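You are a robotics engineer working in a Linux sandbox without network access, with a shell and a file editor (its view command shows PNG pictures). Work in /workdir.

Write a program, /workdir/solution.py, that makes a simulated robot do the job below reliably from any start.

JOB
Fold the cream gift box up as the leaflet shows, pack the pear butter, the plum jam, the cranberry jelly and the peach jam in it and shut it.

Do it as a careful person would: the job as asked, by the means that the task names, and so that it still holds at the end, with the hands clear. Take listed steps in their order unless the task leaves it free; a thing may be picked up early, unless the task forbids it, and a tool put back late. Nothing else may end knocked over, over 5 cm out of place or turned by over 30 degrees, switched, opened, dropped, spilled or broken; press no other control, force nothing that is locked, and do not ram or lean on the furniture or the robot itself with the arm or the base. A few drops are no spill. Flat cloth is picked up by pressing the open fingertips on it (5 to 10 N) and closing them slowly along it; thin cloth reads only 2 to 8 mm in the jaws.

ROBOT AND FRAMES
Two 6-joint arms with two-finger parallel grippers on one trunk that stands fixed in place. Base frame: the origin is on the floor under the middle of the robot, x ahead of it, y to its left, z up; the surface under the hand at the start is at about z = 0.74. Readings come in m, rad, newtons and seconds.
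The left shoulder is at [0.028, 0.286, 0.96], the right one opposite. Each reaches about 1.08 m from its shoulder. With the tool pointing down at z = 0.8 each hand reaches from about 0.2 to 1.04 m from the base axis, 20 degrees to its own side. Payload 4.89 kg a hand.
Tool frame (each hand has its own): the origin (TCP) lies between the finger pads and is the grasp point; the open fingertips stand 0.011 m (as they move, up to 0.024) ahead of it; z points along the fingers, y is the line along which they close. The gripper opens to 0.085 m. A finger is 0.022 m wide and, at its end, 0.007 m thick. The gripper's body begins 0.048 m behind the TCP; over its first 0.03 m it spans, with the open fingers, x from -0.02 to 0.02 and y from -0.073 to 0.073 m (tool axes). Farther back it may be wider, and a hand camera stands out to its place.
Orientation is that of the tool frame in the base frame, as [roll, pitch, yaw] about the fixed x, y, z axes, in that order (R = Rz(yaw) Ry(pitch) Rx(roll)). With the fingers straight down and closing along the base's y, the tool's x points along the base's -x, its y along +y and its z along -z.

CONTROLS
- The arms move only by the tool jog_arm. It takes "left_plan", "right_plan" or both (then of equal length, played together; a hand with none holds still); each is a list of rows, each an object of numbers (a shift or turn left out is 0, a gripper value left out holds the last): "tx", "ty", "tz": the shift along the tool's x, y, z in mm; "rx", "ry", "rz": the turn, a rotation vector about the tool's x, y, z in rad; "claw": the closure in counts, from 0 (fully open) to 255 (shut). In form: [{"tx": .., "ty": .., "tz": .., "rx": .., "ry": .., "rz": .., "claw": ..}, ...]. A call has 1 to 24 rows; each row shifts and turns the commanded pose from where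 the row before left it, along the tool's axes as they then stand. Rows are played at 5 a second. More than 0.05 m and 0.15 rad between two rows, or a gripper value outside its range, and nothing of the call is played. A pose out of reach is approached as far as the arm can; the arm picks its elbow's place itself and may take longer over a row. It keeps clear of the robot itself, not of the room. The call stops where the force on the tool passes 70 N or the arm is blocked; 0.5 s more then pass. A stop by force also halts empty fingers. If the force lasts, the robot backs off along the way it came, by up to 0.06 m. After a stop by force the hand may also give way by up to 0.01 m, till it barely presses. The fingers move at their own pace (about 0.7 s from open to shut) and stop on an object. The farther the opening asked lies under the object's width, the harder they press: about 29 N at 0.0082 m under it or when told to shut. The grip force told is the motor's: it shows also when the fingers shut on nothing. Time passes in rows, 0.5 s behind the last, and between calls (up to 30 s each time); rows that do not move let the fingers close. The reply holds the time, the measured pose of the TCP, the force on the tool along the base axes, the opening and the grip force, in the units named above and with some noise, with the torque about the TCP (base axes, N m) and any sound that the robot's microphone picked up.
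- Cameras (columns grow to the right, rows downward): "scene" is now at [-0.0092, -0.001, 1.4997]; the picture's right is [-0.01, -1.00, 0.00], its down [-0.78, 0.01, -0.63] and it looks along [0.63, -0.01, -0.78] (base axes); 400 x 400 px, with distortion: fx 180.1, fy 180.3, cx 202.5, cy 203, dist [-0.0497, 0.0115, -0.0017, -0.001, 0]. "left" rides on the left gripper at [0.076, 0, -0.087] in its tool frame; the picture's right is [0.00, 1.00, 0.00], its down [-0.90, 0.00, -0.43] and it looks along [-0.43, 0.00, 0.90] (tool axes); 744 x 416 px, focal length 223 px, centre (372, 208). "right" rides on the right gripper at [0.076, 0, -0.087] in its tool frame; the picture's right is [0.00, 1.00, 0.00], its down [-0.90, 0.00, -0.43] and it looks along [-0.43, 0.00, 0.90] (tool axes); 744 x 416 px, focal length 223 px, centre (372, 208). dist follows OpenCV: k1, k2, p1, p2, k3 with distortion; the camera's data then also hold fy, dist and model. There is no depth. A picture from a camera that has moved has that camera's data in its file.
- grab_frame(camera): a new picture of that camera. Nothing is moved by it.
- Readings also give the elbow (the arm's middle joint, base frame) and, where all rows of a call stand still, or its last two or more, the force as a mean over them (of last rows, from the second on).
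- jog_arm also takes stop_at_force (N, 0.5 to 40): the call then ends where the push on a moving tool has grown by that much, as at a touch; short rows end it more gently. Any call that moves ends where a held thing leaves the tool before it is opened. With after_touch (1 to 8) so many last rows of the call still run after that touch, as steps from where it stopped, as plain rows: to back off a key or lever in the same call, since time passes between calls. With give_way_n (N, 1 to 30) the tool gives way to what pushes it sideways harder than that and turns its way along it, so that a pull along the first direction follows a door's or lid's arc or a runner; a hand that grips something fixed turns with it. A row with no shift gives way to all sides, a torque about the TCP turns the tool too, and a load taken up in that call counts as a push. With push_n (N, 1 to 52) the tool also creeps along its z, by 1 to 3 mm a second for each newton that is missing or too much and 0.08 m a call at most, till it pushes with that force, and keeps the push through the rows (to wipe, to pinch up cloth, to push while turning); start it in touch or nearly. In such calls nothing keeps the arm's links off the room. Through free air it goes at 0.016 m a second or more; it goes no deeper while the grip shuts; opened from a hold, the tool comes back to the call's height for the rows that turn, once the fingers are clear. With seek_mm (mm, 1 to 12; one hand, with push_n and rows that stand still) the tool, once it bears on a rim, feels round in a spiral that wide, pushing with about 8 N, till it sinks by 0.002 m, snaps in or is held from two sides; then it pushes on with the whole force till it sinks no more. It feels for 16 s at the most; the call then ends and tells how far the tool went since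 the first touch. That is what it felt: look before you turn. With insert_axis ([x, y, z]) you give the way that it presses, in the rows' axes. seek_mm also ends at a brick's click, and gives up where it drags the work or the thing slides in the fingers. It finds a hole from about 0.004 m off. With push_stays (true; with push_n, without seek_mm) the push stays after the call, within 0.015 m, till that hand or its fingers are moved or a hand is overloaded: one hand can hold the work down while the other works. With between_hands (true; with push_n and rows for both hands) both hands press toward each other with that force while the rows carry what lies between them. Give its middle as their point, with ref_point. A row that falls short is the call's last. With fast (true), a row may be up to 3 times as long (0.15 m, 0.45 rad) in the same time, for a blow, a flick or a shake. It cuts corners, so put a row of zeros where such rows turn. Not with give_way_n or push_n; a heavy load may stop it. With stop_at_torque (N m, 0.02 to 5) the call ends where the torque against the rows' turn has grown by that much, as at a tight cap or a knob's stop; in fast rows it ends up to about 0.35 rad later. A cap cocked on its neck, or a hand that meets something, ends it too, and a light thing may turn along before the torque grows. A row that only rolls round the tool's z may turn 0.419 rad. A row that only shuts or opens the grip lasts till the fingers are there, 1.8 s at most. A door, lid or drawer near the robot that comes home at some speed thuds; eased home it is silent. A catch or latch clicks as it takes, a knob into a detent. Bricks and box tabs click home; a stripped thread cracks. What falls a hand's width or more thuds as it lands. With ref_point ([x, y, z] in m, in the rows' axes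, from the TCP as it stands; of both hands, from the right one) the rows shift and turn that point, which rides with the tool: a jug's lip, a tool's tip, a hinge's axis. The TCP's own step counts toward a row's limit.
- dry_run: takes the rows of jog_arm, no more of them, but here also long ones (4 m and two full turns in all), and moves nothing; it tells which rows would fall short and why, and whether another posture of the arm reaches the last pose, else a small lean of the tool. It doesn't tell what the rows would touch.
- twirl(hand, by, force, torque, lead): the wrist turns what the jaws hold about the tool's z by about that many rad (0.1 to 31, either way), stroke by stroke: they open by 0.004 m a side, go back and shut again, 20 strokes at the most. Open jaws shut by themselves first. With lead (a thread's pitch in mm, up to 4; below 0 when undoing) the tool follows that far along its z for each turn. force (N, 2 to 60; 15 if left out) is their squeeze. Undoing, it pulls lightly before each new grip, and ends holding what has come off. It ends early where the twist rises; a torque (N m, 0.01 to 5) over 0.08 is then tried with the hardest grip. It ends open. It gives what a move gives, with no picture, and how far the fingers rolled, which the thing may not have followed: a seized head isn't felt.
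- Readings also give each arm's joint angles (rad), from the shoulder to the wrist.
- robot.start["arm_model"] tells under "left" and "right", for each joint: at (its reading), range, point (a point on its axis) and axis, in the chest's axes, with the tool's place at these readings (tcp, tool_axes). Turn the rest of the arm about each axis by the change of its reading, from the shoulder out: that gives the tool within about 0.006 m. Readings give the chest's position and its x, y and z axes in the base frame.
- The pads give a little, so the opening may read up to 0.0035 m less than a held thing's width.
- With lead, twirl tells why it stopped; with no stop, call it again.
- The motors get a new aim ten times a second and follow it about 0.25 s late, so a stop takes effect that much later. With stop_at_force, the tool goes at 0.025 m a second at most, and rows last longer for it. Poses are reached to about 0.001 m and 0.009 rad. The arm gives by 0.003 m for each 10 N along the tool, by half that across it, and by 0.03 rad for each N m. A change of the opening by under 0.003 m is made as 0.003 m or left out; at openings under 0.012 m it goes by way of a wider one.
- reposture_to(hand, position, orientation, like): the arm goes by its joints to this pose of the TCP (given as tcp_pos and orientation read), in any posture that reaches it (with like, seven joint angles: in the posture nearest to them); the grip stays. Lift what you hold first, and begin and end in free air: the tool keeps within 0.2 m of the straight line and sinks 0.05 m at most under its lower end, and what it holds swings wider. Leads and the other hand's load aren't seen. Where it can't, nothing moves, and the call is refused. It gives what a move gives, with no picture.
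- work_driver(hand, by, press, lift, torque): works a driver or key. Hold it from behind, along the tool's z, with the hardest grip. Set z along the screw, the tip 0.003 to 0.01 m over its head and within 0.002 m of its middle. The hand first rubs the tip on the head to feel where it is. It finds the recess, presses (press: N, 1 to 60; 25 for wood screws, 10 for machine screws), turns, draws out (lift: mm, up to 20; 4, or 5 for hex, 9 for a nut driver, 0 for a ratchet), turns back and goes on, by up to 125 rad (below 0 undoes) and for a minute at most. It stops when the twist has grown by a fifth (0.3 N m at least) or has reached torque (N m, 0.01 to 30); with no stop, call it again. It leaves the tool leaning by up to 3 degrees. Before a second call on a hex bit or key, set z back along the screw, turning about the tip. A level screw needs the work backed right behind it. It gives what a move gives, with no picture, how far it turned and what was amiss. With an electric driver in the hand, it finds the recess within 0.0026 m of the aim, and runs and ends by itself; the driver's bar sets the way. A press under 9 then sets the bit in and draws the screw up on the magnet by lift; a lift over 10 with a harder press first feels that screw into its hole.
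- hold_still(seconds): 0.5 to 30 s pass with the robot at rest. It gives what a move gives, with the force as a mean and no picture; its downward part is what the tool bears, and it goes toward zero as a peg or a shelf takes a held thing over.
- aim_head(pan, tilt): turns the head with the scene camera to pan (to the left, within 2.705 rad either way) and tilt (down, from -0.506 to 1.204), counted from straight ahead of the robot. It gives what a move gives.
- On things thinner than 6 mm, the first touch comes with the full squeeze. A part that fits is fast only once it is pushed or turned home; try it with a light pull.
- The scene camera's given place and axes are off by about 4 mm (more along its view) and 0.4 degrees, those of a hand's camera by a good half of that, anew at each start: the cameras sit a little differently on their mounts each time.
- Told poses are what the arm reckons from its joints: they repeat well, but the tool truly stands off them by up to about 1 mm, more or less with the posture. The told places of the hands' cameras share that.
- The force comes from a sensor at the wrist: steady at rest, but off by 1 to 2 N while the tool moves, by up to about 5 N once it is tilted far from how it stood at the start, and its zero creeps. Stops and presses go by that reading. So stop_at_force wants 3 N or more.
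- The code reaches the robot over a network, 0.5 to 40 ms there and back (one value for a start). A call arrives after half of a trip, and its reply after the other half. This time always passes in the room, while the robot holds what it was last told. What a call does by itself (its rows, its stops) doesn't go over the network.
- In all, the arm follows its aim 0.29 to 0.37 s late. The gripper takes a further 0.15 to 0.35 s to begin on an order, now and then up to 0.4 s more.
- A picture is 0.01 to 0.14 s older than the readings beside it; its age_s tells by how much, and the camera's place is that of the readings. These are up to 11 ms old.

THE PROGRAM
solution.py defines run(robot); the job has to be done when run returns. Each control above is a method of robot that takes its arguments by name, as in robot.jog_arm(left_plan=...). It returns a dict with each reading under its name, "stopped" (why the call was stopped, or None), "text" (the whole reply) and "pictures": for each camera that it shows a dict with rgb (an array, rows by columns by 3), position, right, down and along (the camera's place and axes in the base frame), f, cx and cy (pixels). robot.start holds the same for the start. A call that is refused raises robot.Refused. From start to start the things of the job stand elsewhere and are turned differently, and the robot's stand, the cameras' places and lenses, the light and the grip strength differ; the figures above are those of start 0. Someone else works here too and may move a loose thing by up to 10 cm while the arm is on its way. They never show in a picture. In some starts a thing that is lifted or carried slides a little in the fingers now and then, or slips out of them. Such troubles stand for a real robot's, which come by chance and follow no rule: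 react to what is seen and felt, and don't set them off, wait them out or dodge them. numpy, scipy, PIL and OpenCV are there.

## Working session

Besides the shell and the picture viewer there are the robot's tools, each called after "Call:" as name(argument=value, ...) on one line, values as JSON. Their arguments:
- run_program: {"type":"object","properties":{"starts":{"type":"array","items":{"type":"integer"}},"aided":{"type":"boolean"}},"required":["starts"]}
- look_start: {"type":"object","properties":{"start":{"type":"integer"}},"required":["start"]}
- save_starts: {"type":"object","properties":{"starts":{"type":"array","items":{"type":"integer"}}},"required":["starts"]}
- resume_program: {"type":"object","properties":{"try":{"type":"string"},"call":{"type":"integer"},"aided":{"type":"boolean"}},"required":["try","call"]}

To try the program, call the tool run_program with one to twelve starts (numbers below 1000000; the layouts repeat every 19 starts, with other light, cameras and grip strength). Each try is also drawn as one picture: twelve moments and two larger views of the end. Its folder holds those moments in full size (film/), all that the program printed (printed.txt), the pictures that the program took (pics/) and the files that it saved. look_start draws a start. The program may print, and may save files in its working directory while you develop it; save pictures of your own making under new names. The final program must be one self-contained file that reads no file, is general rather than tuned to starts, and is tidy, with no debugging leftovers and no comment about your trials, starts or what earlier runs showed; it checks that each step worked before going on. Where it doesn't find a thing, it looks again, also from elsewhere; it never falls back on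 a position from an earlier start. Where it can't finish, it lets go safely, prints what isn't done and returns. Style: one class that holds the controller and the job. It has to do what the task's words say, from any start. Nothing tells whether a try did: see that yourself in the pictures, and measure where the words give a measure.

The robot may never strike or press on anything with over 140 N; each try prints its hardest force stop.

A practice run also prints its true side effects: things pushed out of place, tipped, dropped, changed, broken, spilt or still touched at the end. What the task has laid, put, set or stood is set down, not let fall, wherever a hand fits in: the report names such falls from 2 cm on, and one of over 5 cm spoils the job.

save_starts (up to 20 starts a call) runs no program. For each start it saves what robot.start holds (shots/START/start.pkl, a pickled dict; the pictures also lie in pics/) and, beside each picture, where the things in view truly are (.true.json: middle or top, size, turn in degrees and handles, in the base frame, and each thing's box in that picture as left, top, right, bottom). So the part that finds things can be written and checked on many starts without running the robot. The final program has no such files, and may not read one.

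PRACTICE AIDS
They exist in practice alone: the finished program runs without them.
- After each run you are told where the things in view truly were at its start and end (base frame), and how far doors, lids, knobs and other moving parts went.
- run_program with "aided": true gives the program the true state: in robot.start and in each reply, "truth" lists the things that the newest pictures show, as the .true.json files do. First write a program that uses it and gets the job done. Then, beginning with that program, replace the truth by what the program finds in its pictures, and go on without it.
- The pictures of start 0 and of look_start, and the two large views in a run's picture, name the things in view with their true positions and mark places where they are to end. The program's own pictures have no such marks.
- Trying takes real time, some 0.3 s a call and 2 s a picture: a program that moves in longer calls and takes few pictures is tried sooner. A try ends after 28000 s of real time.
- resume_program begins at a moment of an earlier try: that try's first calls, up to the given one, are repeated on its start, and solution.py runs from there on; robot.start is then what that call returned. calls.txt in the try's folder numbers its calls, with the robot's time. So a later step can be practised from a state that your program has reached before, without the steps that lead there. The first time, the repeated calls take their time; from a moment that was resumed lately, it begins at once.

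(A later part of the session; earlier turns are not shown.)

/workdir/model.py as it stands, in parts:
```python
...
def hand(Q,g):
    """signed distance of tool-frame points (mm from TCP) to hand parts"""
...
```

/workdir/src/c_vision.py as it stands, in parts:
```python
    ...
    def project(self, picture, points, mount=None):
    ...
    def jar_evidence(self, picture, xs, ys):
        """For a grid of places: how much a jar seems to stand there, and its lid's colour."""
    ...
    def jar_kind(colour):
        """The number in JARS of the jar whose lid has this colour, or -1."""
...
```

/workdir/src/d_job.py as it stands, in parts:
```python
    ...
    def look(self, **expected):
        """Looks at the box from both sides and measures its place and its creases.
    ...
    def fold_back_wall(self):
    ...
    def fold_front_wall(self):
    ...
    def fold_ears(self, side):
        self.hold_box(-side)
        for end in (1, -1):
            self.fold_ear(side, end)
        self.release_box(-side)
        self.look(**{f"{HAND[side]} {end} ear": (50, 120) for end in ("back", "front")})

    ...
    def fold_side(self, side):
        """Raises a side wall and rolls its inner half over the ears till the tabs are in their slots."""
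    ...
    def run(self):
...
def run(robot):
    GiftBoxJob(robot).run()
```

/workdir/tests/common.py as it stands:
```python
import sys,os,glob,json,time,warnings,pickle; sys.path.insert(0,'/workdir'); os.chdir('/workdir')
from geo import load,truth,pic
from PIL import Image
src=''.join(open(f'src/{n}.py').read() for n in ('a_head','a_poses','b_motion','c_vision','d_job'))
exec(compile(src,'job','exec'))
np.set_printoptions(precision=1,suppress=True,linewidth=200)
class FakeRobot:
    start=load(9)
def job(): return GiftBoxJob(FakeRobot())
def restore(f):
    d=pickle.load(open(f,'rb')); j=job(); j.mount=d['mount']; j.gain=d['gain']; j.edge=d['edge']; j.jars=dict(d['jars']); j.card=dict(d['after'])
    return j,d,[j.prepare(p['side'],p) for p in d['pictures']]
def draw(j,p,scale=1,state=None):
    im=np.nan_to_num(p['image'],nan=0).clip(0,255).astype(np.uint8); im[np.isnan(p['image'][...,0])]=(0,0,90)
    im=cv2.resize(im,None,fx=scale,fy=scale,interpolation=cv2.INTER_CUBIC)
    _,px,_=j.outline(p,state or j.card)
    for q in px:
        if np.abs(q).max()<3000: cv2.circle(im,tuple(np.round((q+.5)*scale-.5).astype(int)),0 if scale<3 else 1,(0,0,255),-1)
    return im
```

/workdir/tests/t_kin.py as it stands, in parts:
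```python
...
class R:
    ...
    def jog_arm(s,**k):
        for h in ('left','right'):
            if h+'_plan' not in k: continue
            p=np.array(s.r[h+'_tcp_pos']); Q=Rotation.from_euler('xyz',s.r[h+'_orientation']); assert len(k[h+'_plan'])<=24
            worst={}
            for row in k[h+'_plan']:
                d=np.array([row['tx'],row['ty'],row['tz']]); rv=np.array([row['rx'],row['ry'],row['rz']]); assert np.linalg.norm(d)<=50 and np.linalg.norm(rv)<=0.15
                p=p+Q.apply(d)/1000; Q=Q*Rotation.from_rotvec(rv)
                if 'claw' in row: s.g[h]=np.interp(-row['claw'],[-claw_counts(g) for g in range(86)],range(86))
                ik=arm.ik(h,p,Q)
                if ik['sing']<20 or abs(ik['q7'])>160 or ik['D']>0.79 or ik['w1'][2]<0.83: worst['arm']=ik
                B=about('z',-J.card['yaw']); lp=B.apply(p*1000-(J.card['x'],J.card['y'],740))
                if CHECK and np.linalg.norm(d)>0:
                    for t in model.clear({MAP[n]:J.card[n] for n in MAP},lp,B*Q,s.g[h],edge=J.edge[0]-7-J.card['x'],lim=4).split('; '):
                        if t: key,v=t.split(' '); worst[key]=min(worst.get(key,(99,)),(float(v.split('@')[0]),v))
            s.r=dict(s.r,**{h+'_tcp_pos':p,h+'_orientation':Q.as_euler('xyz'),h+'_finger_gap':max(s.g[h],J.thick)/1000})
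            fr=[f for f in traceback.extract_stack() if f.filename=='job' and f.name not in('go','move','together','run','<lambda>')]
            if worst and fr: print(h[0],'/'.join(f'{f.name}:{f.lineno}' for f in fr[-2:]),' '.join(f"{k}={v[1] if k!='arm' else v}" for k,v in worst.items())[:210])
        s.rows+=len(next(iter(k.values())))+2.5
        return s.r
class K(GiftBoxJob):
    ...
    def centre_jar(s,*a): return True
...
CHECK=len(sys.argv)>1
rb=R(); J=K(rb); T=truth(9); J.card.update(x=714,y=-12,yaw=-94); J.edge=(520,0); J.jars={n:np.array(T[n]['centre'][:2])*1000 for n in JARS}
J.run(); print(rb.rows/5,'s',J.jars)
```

Call:
run_program(starts=[10,6,8,2], aided=true)

```text
start 10: the program ran to its end; ended at 196 s after 131 calls; force stops 0; side effects: none; picture: runs/034_start10/film.png
truly, at the start (base frame, m): cream gift box middle [0.745, 0.062, 0.741], turned -28.0 degrees; pear butter middle [0.665, 0.287, 0.758], turned -72.0 degrees; cream gift box inside top [0.747, 0.065, 0.742], turned -28.0 degrees; plum jam middle [0.78, 0.411, 0.758], turned -122.0 degrees; cranberry jelly middle [0.706, -0.196, 0.758], turned -115.0 degrees; peach jam middle [0.832, -0.261, 0.758], turned 88.0 degrees; cream gift box left inner wall middle [0.575, 0.153, 0.741], turned to -0.0 degrees (shut 90.0, open 0.0); cream gift box left back ear middle [0.681, 0.193, 0.741], turned to 0.0 degrees (shut 90.0, open 0.0); cream gift box left wall top middle [0.604, 0.137, 0.741], turned to -0.0 degrees (shut 90.0, open 0.0); cream gift box left lid wing middle [0.73, 0.268, 0.741], turned to 0.0 degrees (shut 90.0, open 0.0); cream gift box left outer wall middle [0.633, 0.122, 0.741], turned to -0.0 degrees (shut 90.0, open 0.0); cream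 gift box left front ear middle [0.601, 0.042, 0.741], turned to -0.0 degrees (shut 90.0, open 0.0); cream gift box back wall middle [0.786, 0.139, 0.741], turned to -0.0 degrees (shut 90.0, open 0.0); cream gift box lid middle [0.827, 0.214, 0.741], turned to -0.0 degrees (shut 90.0, open 0.0); cream gift box front wall middle [0.704, -0.015, 0.741], turned to 0.0 degrees (shut 90.0, open 0.0); cream gift box tuck flap middle [0.866, 0.287, 0.741], turned to -0.0 degrees (shut 90.0, open 0.0)
truly, at the end (base frame, m): cream gift box middle [0.745, 0.062, 0.741], turned -28.0 degrees; pear butter middle [0.668, 0.35, 0.758], turned -72.0 degrees; cream gift box inside top [0.747, 0.065, 0.742], turned -28.0 degrees; plum jam middle [0.78, 0.411, 0.758], turned -122.0 degrees; cranberry jelly middle [0.712, -0.325, 0.758], turned -116.0 degrees; peach jam middle [0.83, -0.324, 0.758], turned 84.0 degrees; cream gift box left lid wing middle [0.73, 0.268, 0.741], turned to 0.0 degrees (shut 90.0, open 0.0); cream gift box left back ear middle [0.681, 0.193, 0.741], turned to 0.0 degrees (shut 90.0, open 0.0); cream gift box lid middle [0.827, 0.214, 0.741], turned to -0.0 degrees (shut 90.0, open 0.0); cream gift box back wall middle [0.786, 0.139, 0.741], turned to -0.0 degrees (shut 90.0, open 0.0); cream gift box tuck flap middle [0.866, 0.287, 0.741], turned to -0.0 degrees (shut 90.0, open 0.0); cream gift box left outer wall middle [0.633, 0.122, 0.741], turned to -0.0 degrees (shut 90.0, open 0.0); cream gift box left wall top middle [0.604, 0.137, 0.741], turned to -0.0 degrees (shut 90.0, open 0.0); cream gift box left inner wall middle [0.575, 0.153, 0.741], turned to -0.0 degrees (shut 90.0, open 0.0); cream gift box right front ear middle [0.809, -0.069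, 0.741], turned to -0.0 degrees (shut 90.0, open 0.0); cream gift box right lid wing middle [0.925, 0.163, 0.741], turned to 0.0 degrees (shut 90.0, open 0.0)
truly, parts that move: cream gift box left inner wall turns from 90 (shut) to 0 (open) degrees: -0 at the start, -0 to -0 on the way, -0 at the end; cream gift box left back ear turns from 90 (shut) to 0 (open) degrees: 0 at the start, 0 to 0 on the way, 0 at the end; cream gift box left wall top turns from 90 (shut) to 0 (open) degrees: -0 at the start, -0 to -0 on the way, -0 at the end; cream gift box left lid wing turns from 90 (shut) to 0 (open) degrees: 0 at the start, 0 to 0 on the way, 0 at the end; cream gift box left outer wall turns from 90 (shut) to 0 (open) degrees: -0 at the start, -0 to -0 on the way, -0 at the end; cream gift box left front ear turns from 90 (shut) to 0 (open) degrees: -0 at the start, -0 to -0 on the way, -0 at the end; cream gift box back wall turns from 90 (shut) to 0 (open) degrees: -0 at the start, -0 to -0 on the way, -0 at the end; cream gift box lid turns from 90 (shut) to 0 (open) degrees: -0 at the start, -0 to -0 on the way, -0 at the end
0.]
[44] 64s <park_jar ('peach jam',) |  | box [0.2 2.5] 0.3
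  [50] match 0.85 748 58 -27
[50] 71s jars True edge 568,-0.25 peac [ 827. -264.] e[-5. -3.] plum [779. 408.] e[-1. -3.] cran [ 710. -327.] e[-2. -2.] pear [665. 348.] e[-3. -2.] |  | box [0.1 2.7] 0.3
  [53] close True peac [ 834. -263.] e[ 1.5 -2. ]
  [59] STOP stopped in row 3 (right hand): the force on the tool changed by as much as was asked; the commanded pose now l
[62] 90s <park_jar ('peach jam',) |  | box [0.1 2.7] 0.3
  [68] match 0.84 748 58 -27
[68] 96s jars True edge 567,-0.25 peac [ 826. -324.] e[-4.  0.] plum [778. 408.] e[-2. -3.] cran [ 709. -327.] e[-3. -2.] pear [667. 351.] e[-1.  1.] |  | box [0.3 2.6] 0.3
  [77] match 0.84 748 58 -27
[77] 111s jars True edge 567,-0.25 peac [ 826. -324.] e[-4.  0.] plum [781. 408.] e[ 1. -3.] cran [ 709. -327.] e[-3. -2.] pear [667. 351.] e[-1.  1.] |  | box [0.2 2.7] 0.3
  [86] match 0.84 748 58 -27
[86] 125s jars True edge 567,0.0 peac [ 826. -324.] e[-4.  0.] plum [778. 408.] e[-2. -3.] cran [ 709. -327.] e[-3. -2.] pear [667. 351.] e[-1.  1.] |  | box [0.2 2.8] 0.3
  [95] match 0.84 748 58 -27
[95] 139s jars True edge 567,-0.25 peac [ 826. -324.] e[-4.  0.] plum [781. 408.] e[ 1. -3.] cran [ 709. -327.] e[-3. -2.] pear [667. 348.] e[-1. -2.] |  | box [0.2 2.9] 0.3
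  [104] match 0.84 748 58 -27
[104] 153s jars True edge 567,-0.25 peac [ 826. -324.] e[-4.  0.] plum [778. 408.] e[-2. -3.] cran [ 709. -327.] e[-3. -2.] pear [667. 348.] e[-1. -2.] |  | box [0.3 2.9] 0.3
  [113] match 0.84 748 58 -27
[113] 168s jars True edge 567,0.0 peac [ 826. -324.] e[-4.  0.] plum [778. 408.] e[-2. -3.] cran [ 709. -327.] e[-3. -2.] pear [667. 351.] e[-1.  1.] |  | box [0.2 2.7] 0.3
  [122] match 0.84 748 58 -27
[122] 182s jars True edge 567,-0.25 peac [ 826. -324.] e[-4.  0.] plum [778. 408.] e[-2. -3.] cran [ 709. -327.] e[-3. -2.] pear [667. 348.] e[-1. -2.] |  | box [0.2 2.8] 0.3
  [131] match 0.84 748 58 -27
[131] 196s jars True edge 568,-0.25 peac [ 827. -324.] e[-3.  0.] plum [779. 408.] e[-1. -3.] cran [ 710. -327.] e[-2. -2.] pear [665. 348.] e[-3. -2.] |  | box [-0.   2.7] 0.3
[131] 196s <drag_to_edge  |  | box [-0.   2.7] 0.3
Stopped: the blank did not come to lie at the table's edge. Not done: lay the blank at the table's edge; fold the back wall; fold the front wall; fold the right ears; lock the right wall; fold the left ears; lock the left wall; slide the box back from the edge; pack the jars; fold the tuck flap; fold the wings; shut the lid.

start 6: the program ran to its end; ended at 243 s after 150 calls; force stops 0; side effects: none; picture: runs/034_start6/film.png
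truly, at the start (base frame, m): cream gift box middle [0.748, 0.066, 0.741], turned -151.0 degrees; pear butter middle [0.855, 0.331, 0.758], turned 129.0 degrees; cream gift box inside top [0.75, 0.063, 0.742], turned -151.0 degrees; plum jam middle [0.587, 0.333, 0.758], turned 100.0 degrees; cranberry jelly middle [0.71, -0.33, 0.758], turned 113.0 degrees; peach jam middle [0.608, -0.28, 0.758], turned -167.0 degrees; cream gift box front wall middle [0.706, 0.142, 0.741], turned to 0.0 degrees (shut 90.0, open 0.0); cream gift box right front ear middle [0.603, 0.083, 0.741], turned to -0.0 degrees (shut 90.0, open 0.0); cream gift box left front ear middle [0.81, 0.198, 0.741], turned to -0.0 degrees (shut 90.0, open 0.0); cream gift box right outer wall middle [0.637, 0.004, 0.741], turned to -0.0 degrees (shut 90.0, open 0.0); cream gift box right wall top middle [0.608, -0.012, 0.741], turned to 0.0 degrees (shut 90.0, open 0.0); cream gift box left outer wall middle [0.859, 0.128, 0.741], turned to -0.0 degrees (shut 90.0, open 0.0); cream gift box right inner wall middle [0.579, -0.028, 0.741], turned to 0.0 degrees (shut 90.0, open 0.0); cream gift box left wall top middle [0.888, 0.144, 0.741], turned to 0.0 degrees (shut 90.0, open 0.0); cream gift box right back ear middle [0.687, -0.066, 0.741], turned to 0.0 degrees (shut 90.0, open 0.0); cream gift box back wall middle [0.791, -0.01, 0.741], turned to -0.0 degrees (shut 90.0, open 0.0)
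truly, at the end (base frame, m): cream gift box middle [0.523, 0.021, 0.741], turned -111.0 degrees; pear butter middle [0.855, 0.331, 0.758], turned 129.0 degrees; cream gift box inside top [0.527, 0.02, 0.742], turned -111.0 degrees; plum jam middle [0.59, 0.349, 0.758], turned 100.0 degrees; cranberry jelly middle [0.71, -0.33, 0.758], turned 113.0 degrees; peach jam middle [0.619, -0.338, 0.758], turned -168.0 degrees; cream gift box right back ear middle [0.56, -0.12, 0.741], turned to 0.7 degrees (shut 90.0, open 0.0); cream gift box left outer wall middle [0.569, 0.14, 0.741], turned to 0.3 degrees (shut 90.0, open 0.0); cream gift box left wall top middle [0.581, 0.171, 0.741], turned to -0.1 degrees (shut 90.0, open 0.0); cream gift box left front ear middle [0.486, 0.162, 0.741], turned to 0.6 degrees (shut 90.0, open 0.0); cream gift box right outer wall middle [0.477, -0.097, 0.741], turned to 0.0 degrees (shut 90.0, open 0.0); cream gift box right wall top middle [0.465, -0.128, 0.741], turned to -0.2 degrees (shut 90.0, open 0.0); cream gift box left inner wall middle [0.593, 0.201, 0.741], turned to -0.1 degrees (shut 90.0, open 0.0); cream gift box right inner wall middle [0.453, -0.159, 0.741], turned to -0.1 degrees (shut 90.0, open 0.0); cream gift box right lid wing middle [0.645, -0.145, 0.741], turned to 0.5 degrees (shut 90.0, open 0.0); cream gift box left back ear middle [0.645, 0.101, 0.742], turned to 1.3 degrees (shut 90.0, open 0.0)
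truly, parts that move: cream gift box front wall turns from 90 (shut) to 0 (open) degrees: 0 at the start, 0 to 0.3 on the way, 0.2 at the end; cream gift box right front ear turns from 90 (shut) to 0 (open) degrees: -0 at the start, -0 to 0.4 on the way, 0.3 at the end; cream gift box left front ear turns from 90 (shut) to 0 (open) degrees: -0 at the start, -0 to 0.6 on the way, 0.6 at the end; cream gift box right outer wall turns from 90 (shut) to 0 (open) degrees: -0 at the start, -0 to 0.3 on the way, 0 at the end; cream gift box right wall top turns from 90 (shut) to 0 (open) degrees: 0 at the start, -0.2 to 0 on the way, -0.2 at the end; cream gift box left outer wall turns from 90 (shut) to 0 (open) degrees: -0 at the start, -0 to 0.6 on the way, 0.3 at the end; cream gift box right inner wall turns from 90 (shut) to 0 (open) degrees: 0 at the start, -0.1 to 0 on the way, -0.1 at the end; cream gift box left wall top turns from 90 (shut) to 0 (open) degrees: 0 at the start, -0.1 to 0.1 on the way, -0.1 at the end
  [6] match 0.92 748 70 -150
[6] 5s jars True edge 520,0.0 plum [587. 333.] e[0. 0.] peac [ 608. -279.] e[0. 1.] pear [854. 330.] e[-1. -1.] cran [ 710. -330.] e[0. 0.] |  | box [0.3 0.7] -0.2
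  [9] close True plum [587. 333.] e[0. 0.]
  [15] STOP stopped in row 8 (left hand): the force on the tool changed by as much as was asked; the commanded pose now li
[18] 25s <park_jar ('plum jam',) |  | box [0.3 0.7] -0.2
  [21] close True peac [ 610. -280.] e[1.5 0. ]
  [27] STOP stopped in row 8 (right hand): the force on the tool changed by as much as was asked; the commanded pose now l
[30] 44s <park_jar ('peach jam',) |  | box [0.3 0.7] -0.2
  [36] match 0.93 748 64 -150
[36] 49s jars True edge 520,0.0 plum [590. 348.] e[ 0. -1.] peac [ 620. -336.] e[1. 2.] pear [854. 330.] e[-1. -1.] cran [ 710. -330.] e[0. 0.] |  | box [0.5 0.6] -0.2
  [50] STOP stopped in row 3 (left hand): the held thing left the tool; the commanded pose is now the measured one
  [55] match 0.94 592 64 -126
  [67] STOP stopped in row 3 (left hand): the held thing left the tool; the commanded pose is now the measured one
  [72] match 0.94 550 46 -117
  [83] STOP stopped in row 3 (left hand): the held thing left the tool; the commanded pose is now the measured one
  [88] match 0.95 532 34 -114
  [99] STOP stopped in row 3 (left hand): the held thing left the tool; the commanded pose is now the measured one
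  [104] match 0.92 526 28 -114
  [114] STOP stopped in row 3 (left hand): the held thing left the tool; the commanded pose is now the measured one
  [119] match 0.94 526 22 -111
  [130] STOP stopped in row 3 (left hand): the held thing left the tool; the commanded pose is now the measured one
  [135] match 0.93 526 22 -111
  [145] STOP stopped in row 3 (left hand): the held thing left the tool; the commanded pose is now the measured one
  [150] match 0.93 520 22 -111
[150] 243s <drag_to_edge  |  | box [0.7 0.4] 0.2
Stopped: the blank did not come to lie at the table's edge. Not done: lay the blank at the table's edge; fold the back wall; fold the front wall; fold the right ears; lock the right wall; fold the left ears; lock the left wall; slide the box back from the edge; pack the jars; fold the tuck flap; fold the wings; shut the lid.

start 8: the program ran to its end; ended at 231 s after 147 calls; force stops 0; side effects: none; picture: runs/034_start8/film.png
truly, at the start (base frame, m): cream gift box middle [0.755, -0.08, 0.741], turned -127.0 degrees; pear butter middle [0.69, 0.292, 0.758], turned 21.0 degrees; cream gift box inside top [0.758, -0.082, 0.742], turned -127.0 degrees; plum jam middle [0.712, 0.359, 0.758], turned 68.0 degrees; cranberry jelly middle [0.841, -0.232, 0.76], turned -46.0 degrees; peach jam middle [0.83, -0.449, 0.758], turned 55.0 degrees; cream gift box right inner wall middle [0.639, -0.234, 0.741], turned to -0.0 degrees (shut 90.0, open 0.0); cream gift box right wall top middle [0.659, -0.208, 0.741], turned to -0.0 degrees (shut 90.0, open 0.0); cream gift box right outer wall middle [0.679, -0.181, 0.741], turned to 0.0 degrees (shut 90.0, open 0.0); cream gift box right front ear middle [0.616, -0.123, 0.741],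 turned to 0.0 degrees (shut 90.0, open 0.0); cream gift box right back ear middle [0.752, -0.225, 0.741], turned to 0.0 degrees (shut 90.0, open 0.0); cream gift box right lid wing middle [0.828, -0.273, 0.741], turned to 0.0 degrees (shut 90.0, open 0.0); cream gift box left front ear middle [0.758, 0.066, 0.741], turned to -0.0 degrees (shut 90.0, open 0.0); cream gift box front wall middle [0.686, -0.028, 0.741], turned to 0.0 degrees (shut 90.0, open 0.0); cream gift box back wall middle [0.825, -0.132, 0.741], turned to -0.0 degrees (shut 90.0, open 0.0)
truly, at the end (base frame, m): cream gift box middle [0.583, 0.004, 0.741], turned -97.0 degrees; pear butter middle [0.805, 0.32, 0.758], turned -5.0 degrees; cream gift box inside top [0.587, 0.004, 0.742], turned -97.0 degrees; plum jam middle [0.712, 0.359, 0.758], turned 68.0 degrees; cranberry jelly middle [0.743, -0.327, 0.758], turned -46.0 degrees; peach jam middle [0.83, -0.449, 0.758], turned 55.0 degrees; cream gift box right outer wall middle [0.567, -0.122, 0.741], turned to 0.3 degrees (shut 90.0, open 0.0); cream gift box left outer wall middle [0.599, 0.13, 0.741], turned to 0.0 degrees (shut 90.0, open 0.0); cream gift box right wall top middle [0.563, -0.155, 0.741], turned to -0.1 degrees (shut 90.0, open 0.0); cream gift box left wall top middle [0.603, 0.163, 0.741], turned to -0.0 degrees (shut 90.0, open 0.0); cream gift box right back ear middle [0.653, -0.124, 0.742], turned to 1.4 degrees (shut 90.0, open 0.0); cream gift box right inner wall middle [0.558, -0.187, 0.741], turned to -0.1 degrees (shut 90.0, open 0.0); cream gift box left inner wall middle [0.607, 0.196, 0.741], turned to -0.0 degrees (shut 90.0, open 0.0); cream gift box left front ear middle [0.513, 0.132, 0.741], turned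 to 0.5 degrees (shut 90.0, open 0.0); cream gift box left back ear middle [0.682, 0.111, 0.741], turned to 0.5 degrees (shut 90.0, open 0.0); cream gift box right front ear middle [0.483, -0.102, 0.741], turned to 0.4 degrees (shut 90.0, open 0.0)
truly, parts that move: cream gift box right inner wall turns from 90 (shut) to 0 (open) degrees: -0 at the start, -0.1 to -0 on the way, -0.1 at the end; cream gift box right wall top turns from 90 (shut) to 0 (open) degrees: -0 at the start, -0.1 to -0 on the way, -0.1 at the end; cream gift box right outer wall turns from 90 (shut) to 0 (open) degrees: 0 at the start, 0 to 0.5 on the way, 0.3 at the end; cream gift box right front ear turns from 90 (shut) to 0 (open) degrees: 0 at the start, 0 to 0.5 on the way, 0.4 at the end; cream gift box right back ear turns from 90 (shut) to 0 (open) degrees: 0 at the start, 0 to 1.4 on the way, 1.4 at the end; cream gift box right lid wing turns from 90 (shut) to 0 (open) degrees: 0 at the start, 0 to 0.5 on the way, 0.5 at the end; cream gift box left front ear turns from 90 (shut) to 0 (open) degrees: -0 at the start, -0 to 0.5 on the way, 0.5 at the end; cream gift box front wall turns from 90 (shut) to 0 (open) degrees: 0 at the start, 0 to 0.2 on the way, 0.2 at the end
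  [6] match 0.90 754 -80 -126
[6] 5s jars True edge 569,-0.25 peac [ 828. -447.] e[-2.  2.] plum [714. 357.] e[ 2. -2.] pear [693. 291.] e[ 3. -1.] cran [ 840. -231.] e[-1.  1.] |  | box [0.3 1.3] 0.0
  [9] close True pear [690. 290.] e[ 0.5 -1.5]
  [15] STOP stopped in row 8 (left hand): the force on the tool changed by as much as was asked; the commanded pose now li
[18] 28s <park_jar ('pear butter',) |  | box [0.3 1.3] 0.0
  [21] close True cran [ 843. -228.] e[2.  3.5]
[30] 48s <park_jar ('cranberry jelly',) |  | box [0.3 1.3] 0.0
  [36] match 0.93 754 -80 -126
[36] 54s jars True edge 569,-0.25 peac [ 828. -447.] e[-2.  2.] plum [714. 357.] e[ 2. -2.] pear [807. 318.] e[ 2. -2.] cran [ 741. -324.] e[-2.  3.] |  | box [0.2 1.6] 0.0
  [49] STOP stopped in row 3 (left hand): the held thing left the tool; the commanded pose is now the measured one
  [54] match 0.94 610 -8 -105
  [64] STOP stopped in row 3 (left hand): the held thing left the tool; the commanded pose is now the measured one
  [69] match 0.94 586 4 -99
  [80] STOP stopped in row 3 (left hand): the held thing left the tool; the commanded pose is now the measured one
  [85] match 0.94 586 4 -99
  [96] STOP stopped in row 3 (left hand): the held thing left the tool; the commanded pose is now the measured one
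  [101] match 0.93 586 4 -99
  [111] STOP stopped in row 3 (left hand): the held thing left the tool; the commanded pose is now the measured one
  [116] match 0.92 580 4 -96
  [126] STOP stopped in row 3 (left hand): the held thing left the tool; the commanded pose is now the measured one
  [131] match 0.93 580 4 -96
  [142] STOP stopped in row 3 (left hand): the held thing left the tool; the commanded pose is now the measured one
  [147] match 0.93 580 4 -96
[147] 231s <drag_to_edge  |  | box [0.2 1.2] 0.4
Stopped: the blank did not come to lie at the table's edge. Not done: lay the blank at the table's edge; fold the back wall; fold the front wall; fold the right ears; lock the right wall; fold the left ears; lock the left wall; slide the box back from the edge; pack the jars; fold the tuck flap; fold the wings; shut the lid.

start 2: the program ran to its end; ended at 38 s after 25 calls; force stops 0; side effects: none; picture: runs/034_start2/film.png
truly, at the start (base frame, m): cream gift box middle [0.747, -0.149, 0.741], turned -69.0 degrees; pear butter middle [0.764, 0.345, 0.758], turned 136.0 degrees; cream gift box inside top [0.751, -0.147, 0.742], turned -69.0 degrees; plum jam middle [0.977, 0.115, 0.758], turned 137.0 degrees; cranberry jelly middle [0.637, -0.413, 0.758], turned -81.0 degrees; peach jam middle [0.764, -0.446, 0.758], turned -71.0 degrees; cream gift box right front ear middle [0.709, -0.289, 0.741], turned to -0.0 degrees (shut 90.0, open 0.0); cream gift box right inner wall middle [0.815, -0.33, 0.741], turned to 0.0 degrees (shut 90.0, open 0.0); cream gift box right wall top middle [0.803, -0.299, 0.741], turned to 0.0 degrees (shut 90.0, open 0.0); cream gift box right outer wall middle [0.792, -0.268, 0.741], turned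 to -0.0 degrees (shut 90.0, open 0.0); cream gift box left inner wall middle [0.679, 0.032, 0.741], turned to 0.0 degrees (shut 90.0, open 0.0); cream gift box front wall middle [0.666, -0.179, 0.741], turned to 0.0 degrees (shut 90.0, open 0.0); cream gift box left wall top middle [0.691, 0.001, 0.741], turned to 0.0 degrees (shut 90.0, open 0.0); cream gift box left front ear middle [0.626, -0.068, 0.741], turned to -0.0 degrees (shut 90.0, open 0.0); cream gift box left outer wall middle [0.702, -0.03, 0.741], turned to -0.0 degrees (shut 90.0, open 0.0); cream gift box right back ear middle [0.869, -0.229, 0.741], turned to 0.0 degrees (shut 90.0, open 0.0)
truly, at the end (base frame, m): cream gift box middle [0.747, -0.149, 0.741], turned -69.0 degrees; pear butter middle [0.764, 0.345, 0.758], turned 136.0 degrees; cream gift box inside top [0.751, -0.147, 0.742], turned -69.0 degrees; plum jam middle [0.91, 0.32, 0.758], turned 136.0 degrees; cranberry jelly middle [0.637, -0.413, 0.758], turned -81.0 degrees; peach jam middle [0.764, -0.446, 0.758], turned -71.0 degrees; cream gift box back wall middle [0.829, -0.118, 0.741], turned to -0.0 degrees (shut 90.0, open 0.0); cream gift box left back ear middle [0.785, -0.008, 0.741], turned to 0.0 degrees (shut 90.0, open 0.0); cream gift box left outer wall middle [0.702, -0.03, 0.741], turned to -0.0 degrees (shut 90.0, open 0.0); cream gift box lid middle [0.909, -0.088, 0.741], turned to -0.0 degrees (shut 90.0, open 0.0); cream gift box front wall middle [0.666, -0.179, 0.741], turned to 0.0 degrees (shut 90.0, open 0.0); cream gift box right back ear middle [0.869, -0.229, 0.741], turned to 0.0 degrees (shut 90.0, open 0.0); cream gift box right outer wall middle [0.792, -0.268, 0.741], turned to -0.0 degrees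 (shut 90.0, open 0.0); cream gift box left wall top middle [0.691, 0.001, 0.741], turned to 0.0 degrees (shut 90.0, open 0.0); cream gift box left lid wing middle [0.871, 0.016, 0.741], turned to 0.0 degrees (shut 90.0, open 0.0); cream gift box left front ear middle [0.626, -0.068, 0.741], turned to -0.0 degrees (shut 90.0, open 0.0)
truly, parts that move: cream gift box right front ear turns from 90 (shut) to 0 (open) degrees: -0 at the start, -0 to -0 on the way, -0 at the end; cream gift box right inner wall turns from 90 (shut) to 0 (open) degrees: 0 at the start, 0 to 0 on the way, 0 at the end; cream gift box right wall top turns from 90 (shut) to 0 (open) degrees: 0 at the start, 0 to 0 on the way, 0 at the end; cream gift box right outer wall turns from 90 (shut) to 0 (open) degrees: -0 at the start, -0 to -0 on the way, -0 at the end; cream gift box left inner wall turns from 90 (shut) to 0 (open) degrees: 0 at the start, 0 to 0 on the way, 0 at the end; cream gift box front wall turns from 90 (shut) to 0 (open) degrees: 0 at the start, 0 to 0 on the way, 0 at the end; cream gift box left wall top turns from 90 (shut) to 0 (open) degrees: 0 at the start, 0 to 0 on the way, 0 at the end; cream gift box left front ear turns from 90 (shut) to 0 (open) degrees: -0 at the start, -0 to -0 on the way, -0 at the end
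  [6] match 0.90 748 -152 -69
[6] 6s jars True edge 570,0.0 peac [ 766. -444.] e[2. 2.] plum [976. 114.] e[-1. -1.] cran [ 637. -414.] e[ 0. -1.] pear [763. 342.] e[-1. -3.] |  | box [-1.1 -0.3] 0.3
  [9] close True plum [977. 112.] e[ 0.  -2.5]
  [15] STOP stopped in row 8 (left hand): the force on the tool changed by as much as was asked; the commanded pose now li
[18] 27s <park_jar ('plum jam',) |  | box [-1.1 -0.3] 0.3
  [24] match 0.91 748 -152 -69
[24] 34s jars True edge 570,0.0 peac [ 766. -444.] e[2. 2.] plum [907. 318.] e[-3. -2.] cran [ 637. -414.] e[ 0. -1.] pear [763. 342.] e[-1. -3.] |  | box [-0.5 -0.1] 0.3
  [25] left hand out of reach, approached as far as the arm can: row 15 (row 15: joint 3 at its end (1 is at the shoulder); short by 0.017 m and 0.07 rad)
[25] 38s <drag_to_edge  |  | box [-0.5 -0.1] 0.3
Stopped: a move was stopped: out of reach. Not done: lay the blank at the table's edge; fold the back wall; fold the front wall; fold the right ears; lock the right wall; fold the left ears; lock the left wall; slide the box back from the edge; pack the jars; fold the tuck flap; fold the wings; shut the lid.
```

```bash
cd /workdir; head -22 runs/034_start10/printed.txt | cut -c1-200
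cat > tests/t_low.py <<'E'
import sys; sys.argv=sys.argv[:1]
src0=open('t_kin.py').read().replace("J.run();","").replace("print(rb.rows/5,'s',J.jars)","").replace("if worst and fr:","if 0:").replace("if CHECK and","s.low.append((lp,B*Q,s.g[h]))\n                if CHECK and")
exec(src0)
J.card.update(x=531,y=0,yaw=-90); J.look(); rb.low=[]
J.fold_back_wall(); J.fold_front_wall(); J.fold_ears(1); J.fold_side(1); J.fold_ears(-1); J.fold_side(-1)
G=np.array([(u,v,w) for u in range(-460,461,10) for v in range(-10,341,10) for w in (15,36)],float); d=np.full(len(G),99.)
for p,R,g in rb.low:
    if p[2]<110:
        n=np.linalg.norm(G-p,axis=1)<260; d[n]=np.minimum(d[n],np.min(list(model.hand(R.inv().apply(G[n]-p),g).values()),axis=0))
for v in range(-10,341,20):
    q=G[(G[:,1]==v)&(d<8)]; print(v,(q[:,0].min(),q[:,0].max()) if len(q) else '')
E
cd tests; python t_low.py | sed 's/np.float64//g' | tr '\n' ' '
```

```text
  [6] match 0.84 748 58 -27
[6] 5s jars True edge 568,-0.25 peac [ 830. -261.] e[-2.  0.] plum [779. 408.] e[-1. -3.] cran [ 704. -195.] e[-2.  1.] pear [665. 285.] e[ 0. -2.] |  | box [0.1 2.6] 0.3
  [9] close True pear [666. 285.] e[ 0.5 -2. ]
  [15] STOP stopped in row 8 (left hand): the force on the tool changed by as much as was asked; the commanded pose now li
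[18] 26s <park_jar ('pear butter',) |  | box [0.1 2.6] 0.3
  [21] close True cran [ 708. -198.] e[ 2.  -1.5]
  [27] STOP stopped in row 8 (right hand): the force on the tool changed by as much as was asked; the commanded pose now l
[30] 46s <park_jar ('cranberry jelly',) |  | box [0.1 2.6] 0.3
  [33] close False peac [ 830. -261.] e[-2.  0.]
[34] 50s <park_jar ('peach jam',) |  | box [0.1 2.6] 0.3
  [40] match 0.84 748 58 -27
[40] 56s jars True edge 567,-0.25 peac [ 829. -261.] e[-3.  0.] plum [778. 408.] e[-2. -3.] cran [ 709. -327.] e[-3. -2.] pear [667. 351.] e[-1.  1.] |  | box [0.2 2.5] 0.3
  [43] close False peac [ 829. -261.] e[-3.  0.]
[44] 64s <park_jar ('peach jam',) |  | box [0.2 2.5] 0.3
  [50] match 0.85 748 58 -27
[50] 71s jars True edge 568,-0.25 peac [ 827. -264.] e[-5. -3.] plum [779. 408.] e[-1. -3.] cran [ 710. -327.] e[-2. -2.] pear [665. 348.] e[-3. -2.] |  | box [0.1 2.7] 0.3
  [53] close True peac [ 834. -263.] e[ 1.5 -2. ]
  [59] STOP stopped in row 3 (right hand): the force on the tool changed by as much as was asked; the commanded pose now l
[62] 90s <park_jar ('peach jam',) |  | box [0.1 2.7] 0.3
  [68] match 0.84 748 58 -27
[68] 96s jars True edge 567,-0.25 peac [ 826. -324.] e[-4.  0.] plum [778. 408.] e[-2. -3.] cran [ 709. -327.] e[-3. -2.] pear [667. 351.] e[-1.  1.] |  | box [0.3 2.6] 0.3
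  [77] match 0.84 748 58 -27
-10 ((-340.0), (340.0)) 10 ((-300.0), (300.0)) 30 ((-270.0), (250.0)) 50 ((-270.0), (250.0)) 70 ((-250.0), (250.0)) 90 ((-250.0), (250.0)) 110 ((-240.0), (240.0)) 130 ((-210.0), (220.0)) 150 ((150.0), (210.0)) 170  190  210 ((160.0), (230.0)) 230 ((60.0), (240.0)) 250 ((60.0), (240.0)) 270 ((150.0), (230.0)) 290  310  330  
```

```bash
cd /workdir/tests; cat > t_close.py <<'E'
from common import *
warnings.simplefilter('ignore')
out=[]
for f in sorted(glob.glob('runs/'+sys.argv[1]+'*/*_close.pkl')):
    j,d,(p,)=restore(f); n=d['name']; j.jars=dict(d['before']); c=np.array(d['T'][n]['centre'][:2])*1000
    xs,ys=(np.arange(m-45,m+45,1.0) for m in c); sc,col=j.jar_evidence(p,xs,ys); q=np.nan_to_num(sc)[38:53,38:53]; i=np.array(np.unravel_index(q.argmax(),q.shape))+38
    ok=j.centre_jar(p,n)
    print(f[5:-10],n[:4],'%.2f'%q.max(),col[tuple(i)].round(),'kind',j.jar_kind(col[tuple(i)][None])[0],ok,(j.jars[n]-c).round(1),j.gain[p['side']].round(2)*100)
    x,y=j.project(p,np.array([*c,776])).astype(int); im=np.nan_to_num(p['image']).clip(0,255).astype(np.uint8); im=np.pad(im,((90,90),(90,90),(0,0))); out.append(im[y:y+180,x:x+180])
out+=[0*out[0]]*(-len(out)%8)
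Image.fromarray(np.vstack([np.hstack(out[i:i+8]) for i in range(0,len(out),8)])).save('view/a.png')
E
python t_close.py 034
```

```text
034_start10/009 pear 0.32 [112.  93.  79.] kind 0 True [ 0.5 -2. ] [102. 106. 113.]
034_start10/021 cran 0.35 [171.  85.  81.] kind 2 True [ 2.  -1.5] [113. 117. 124.]
034_start10/033 peac 0.35 [158. 108.  64.] kind 0 False [-2.  0.] [113. 117. 124.]
034_start10/043 peac 0.40 [152. 104.  61.] kind 0 False [-3.  0.] [105. 110. 116.]
034_start10/053 peac 0.39 [165. 112.  64.] kind 0 True [ 1.5 -2. ] [107. 112. 118.]
034_start2/009 plum 0.38 [ 89.  66. 101.] kind 1 True [ 0.  -2.5] [115. 115. 115.]
034_start6/009 plum 0.38 [140. 115. 157.] kind 1 True [0. 0.] [88. 91. 94.]
034_start6/021 peac 0.47 [194. 142.  94.] kind 3 True [1.5 0. ] [89. 93. 97.]
034_start8/009 pear 0.31 [136. 106.  83.] kind 0 True [ 0.5 -1.5] [104. 107. 106.]
034_start8/021 cran 0.41 [179. 117. 108.] kind 2 True [2.  3.5] [88. 89. 87.]
```

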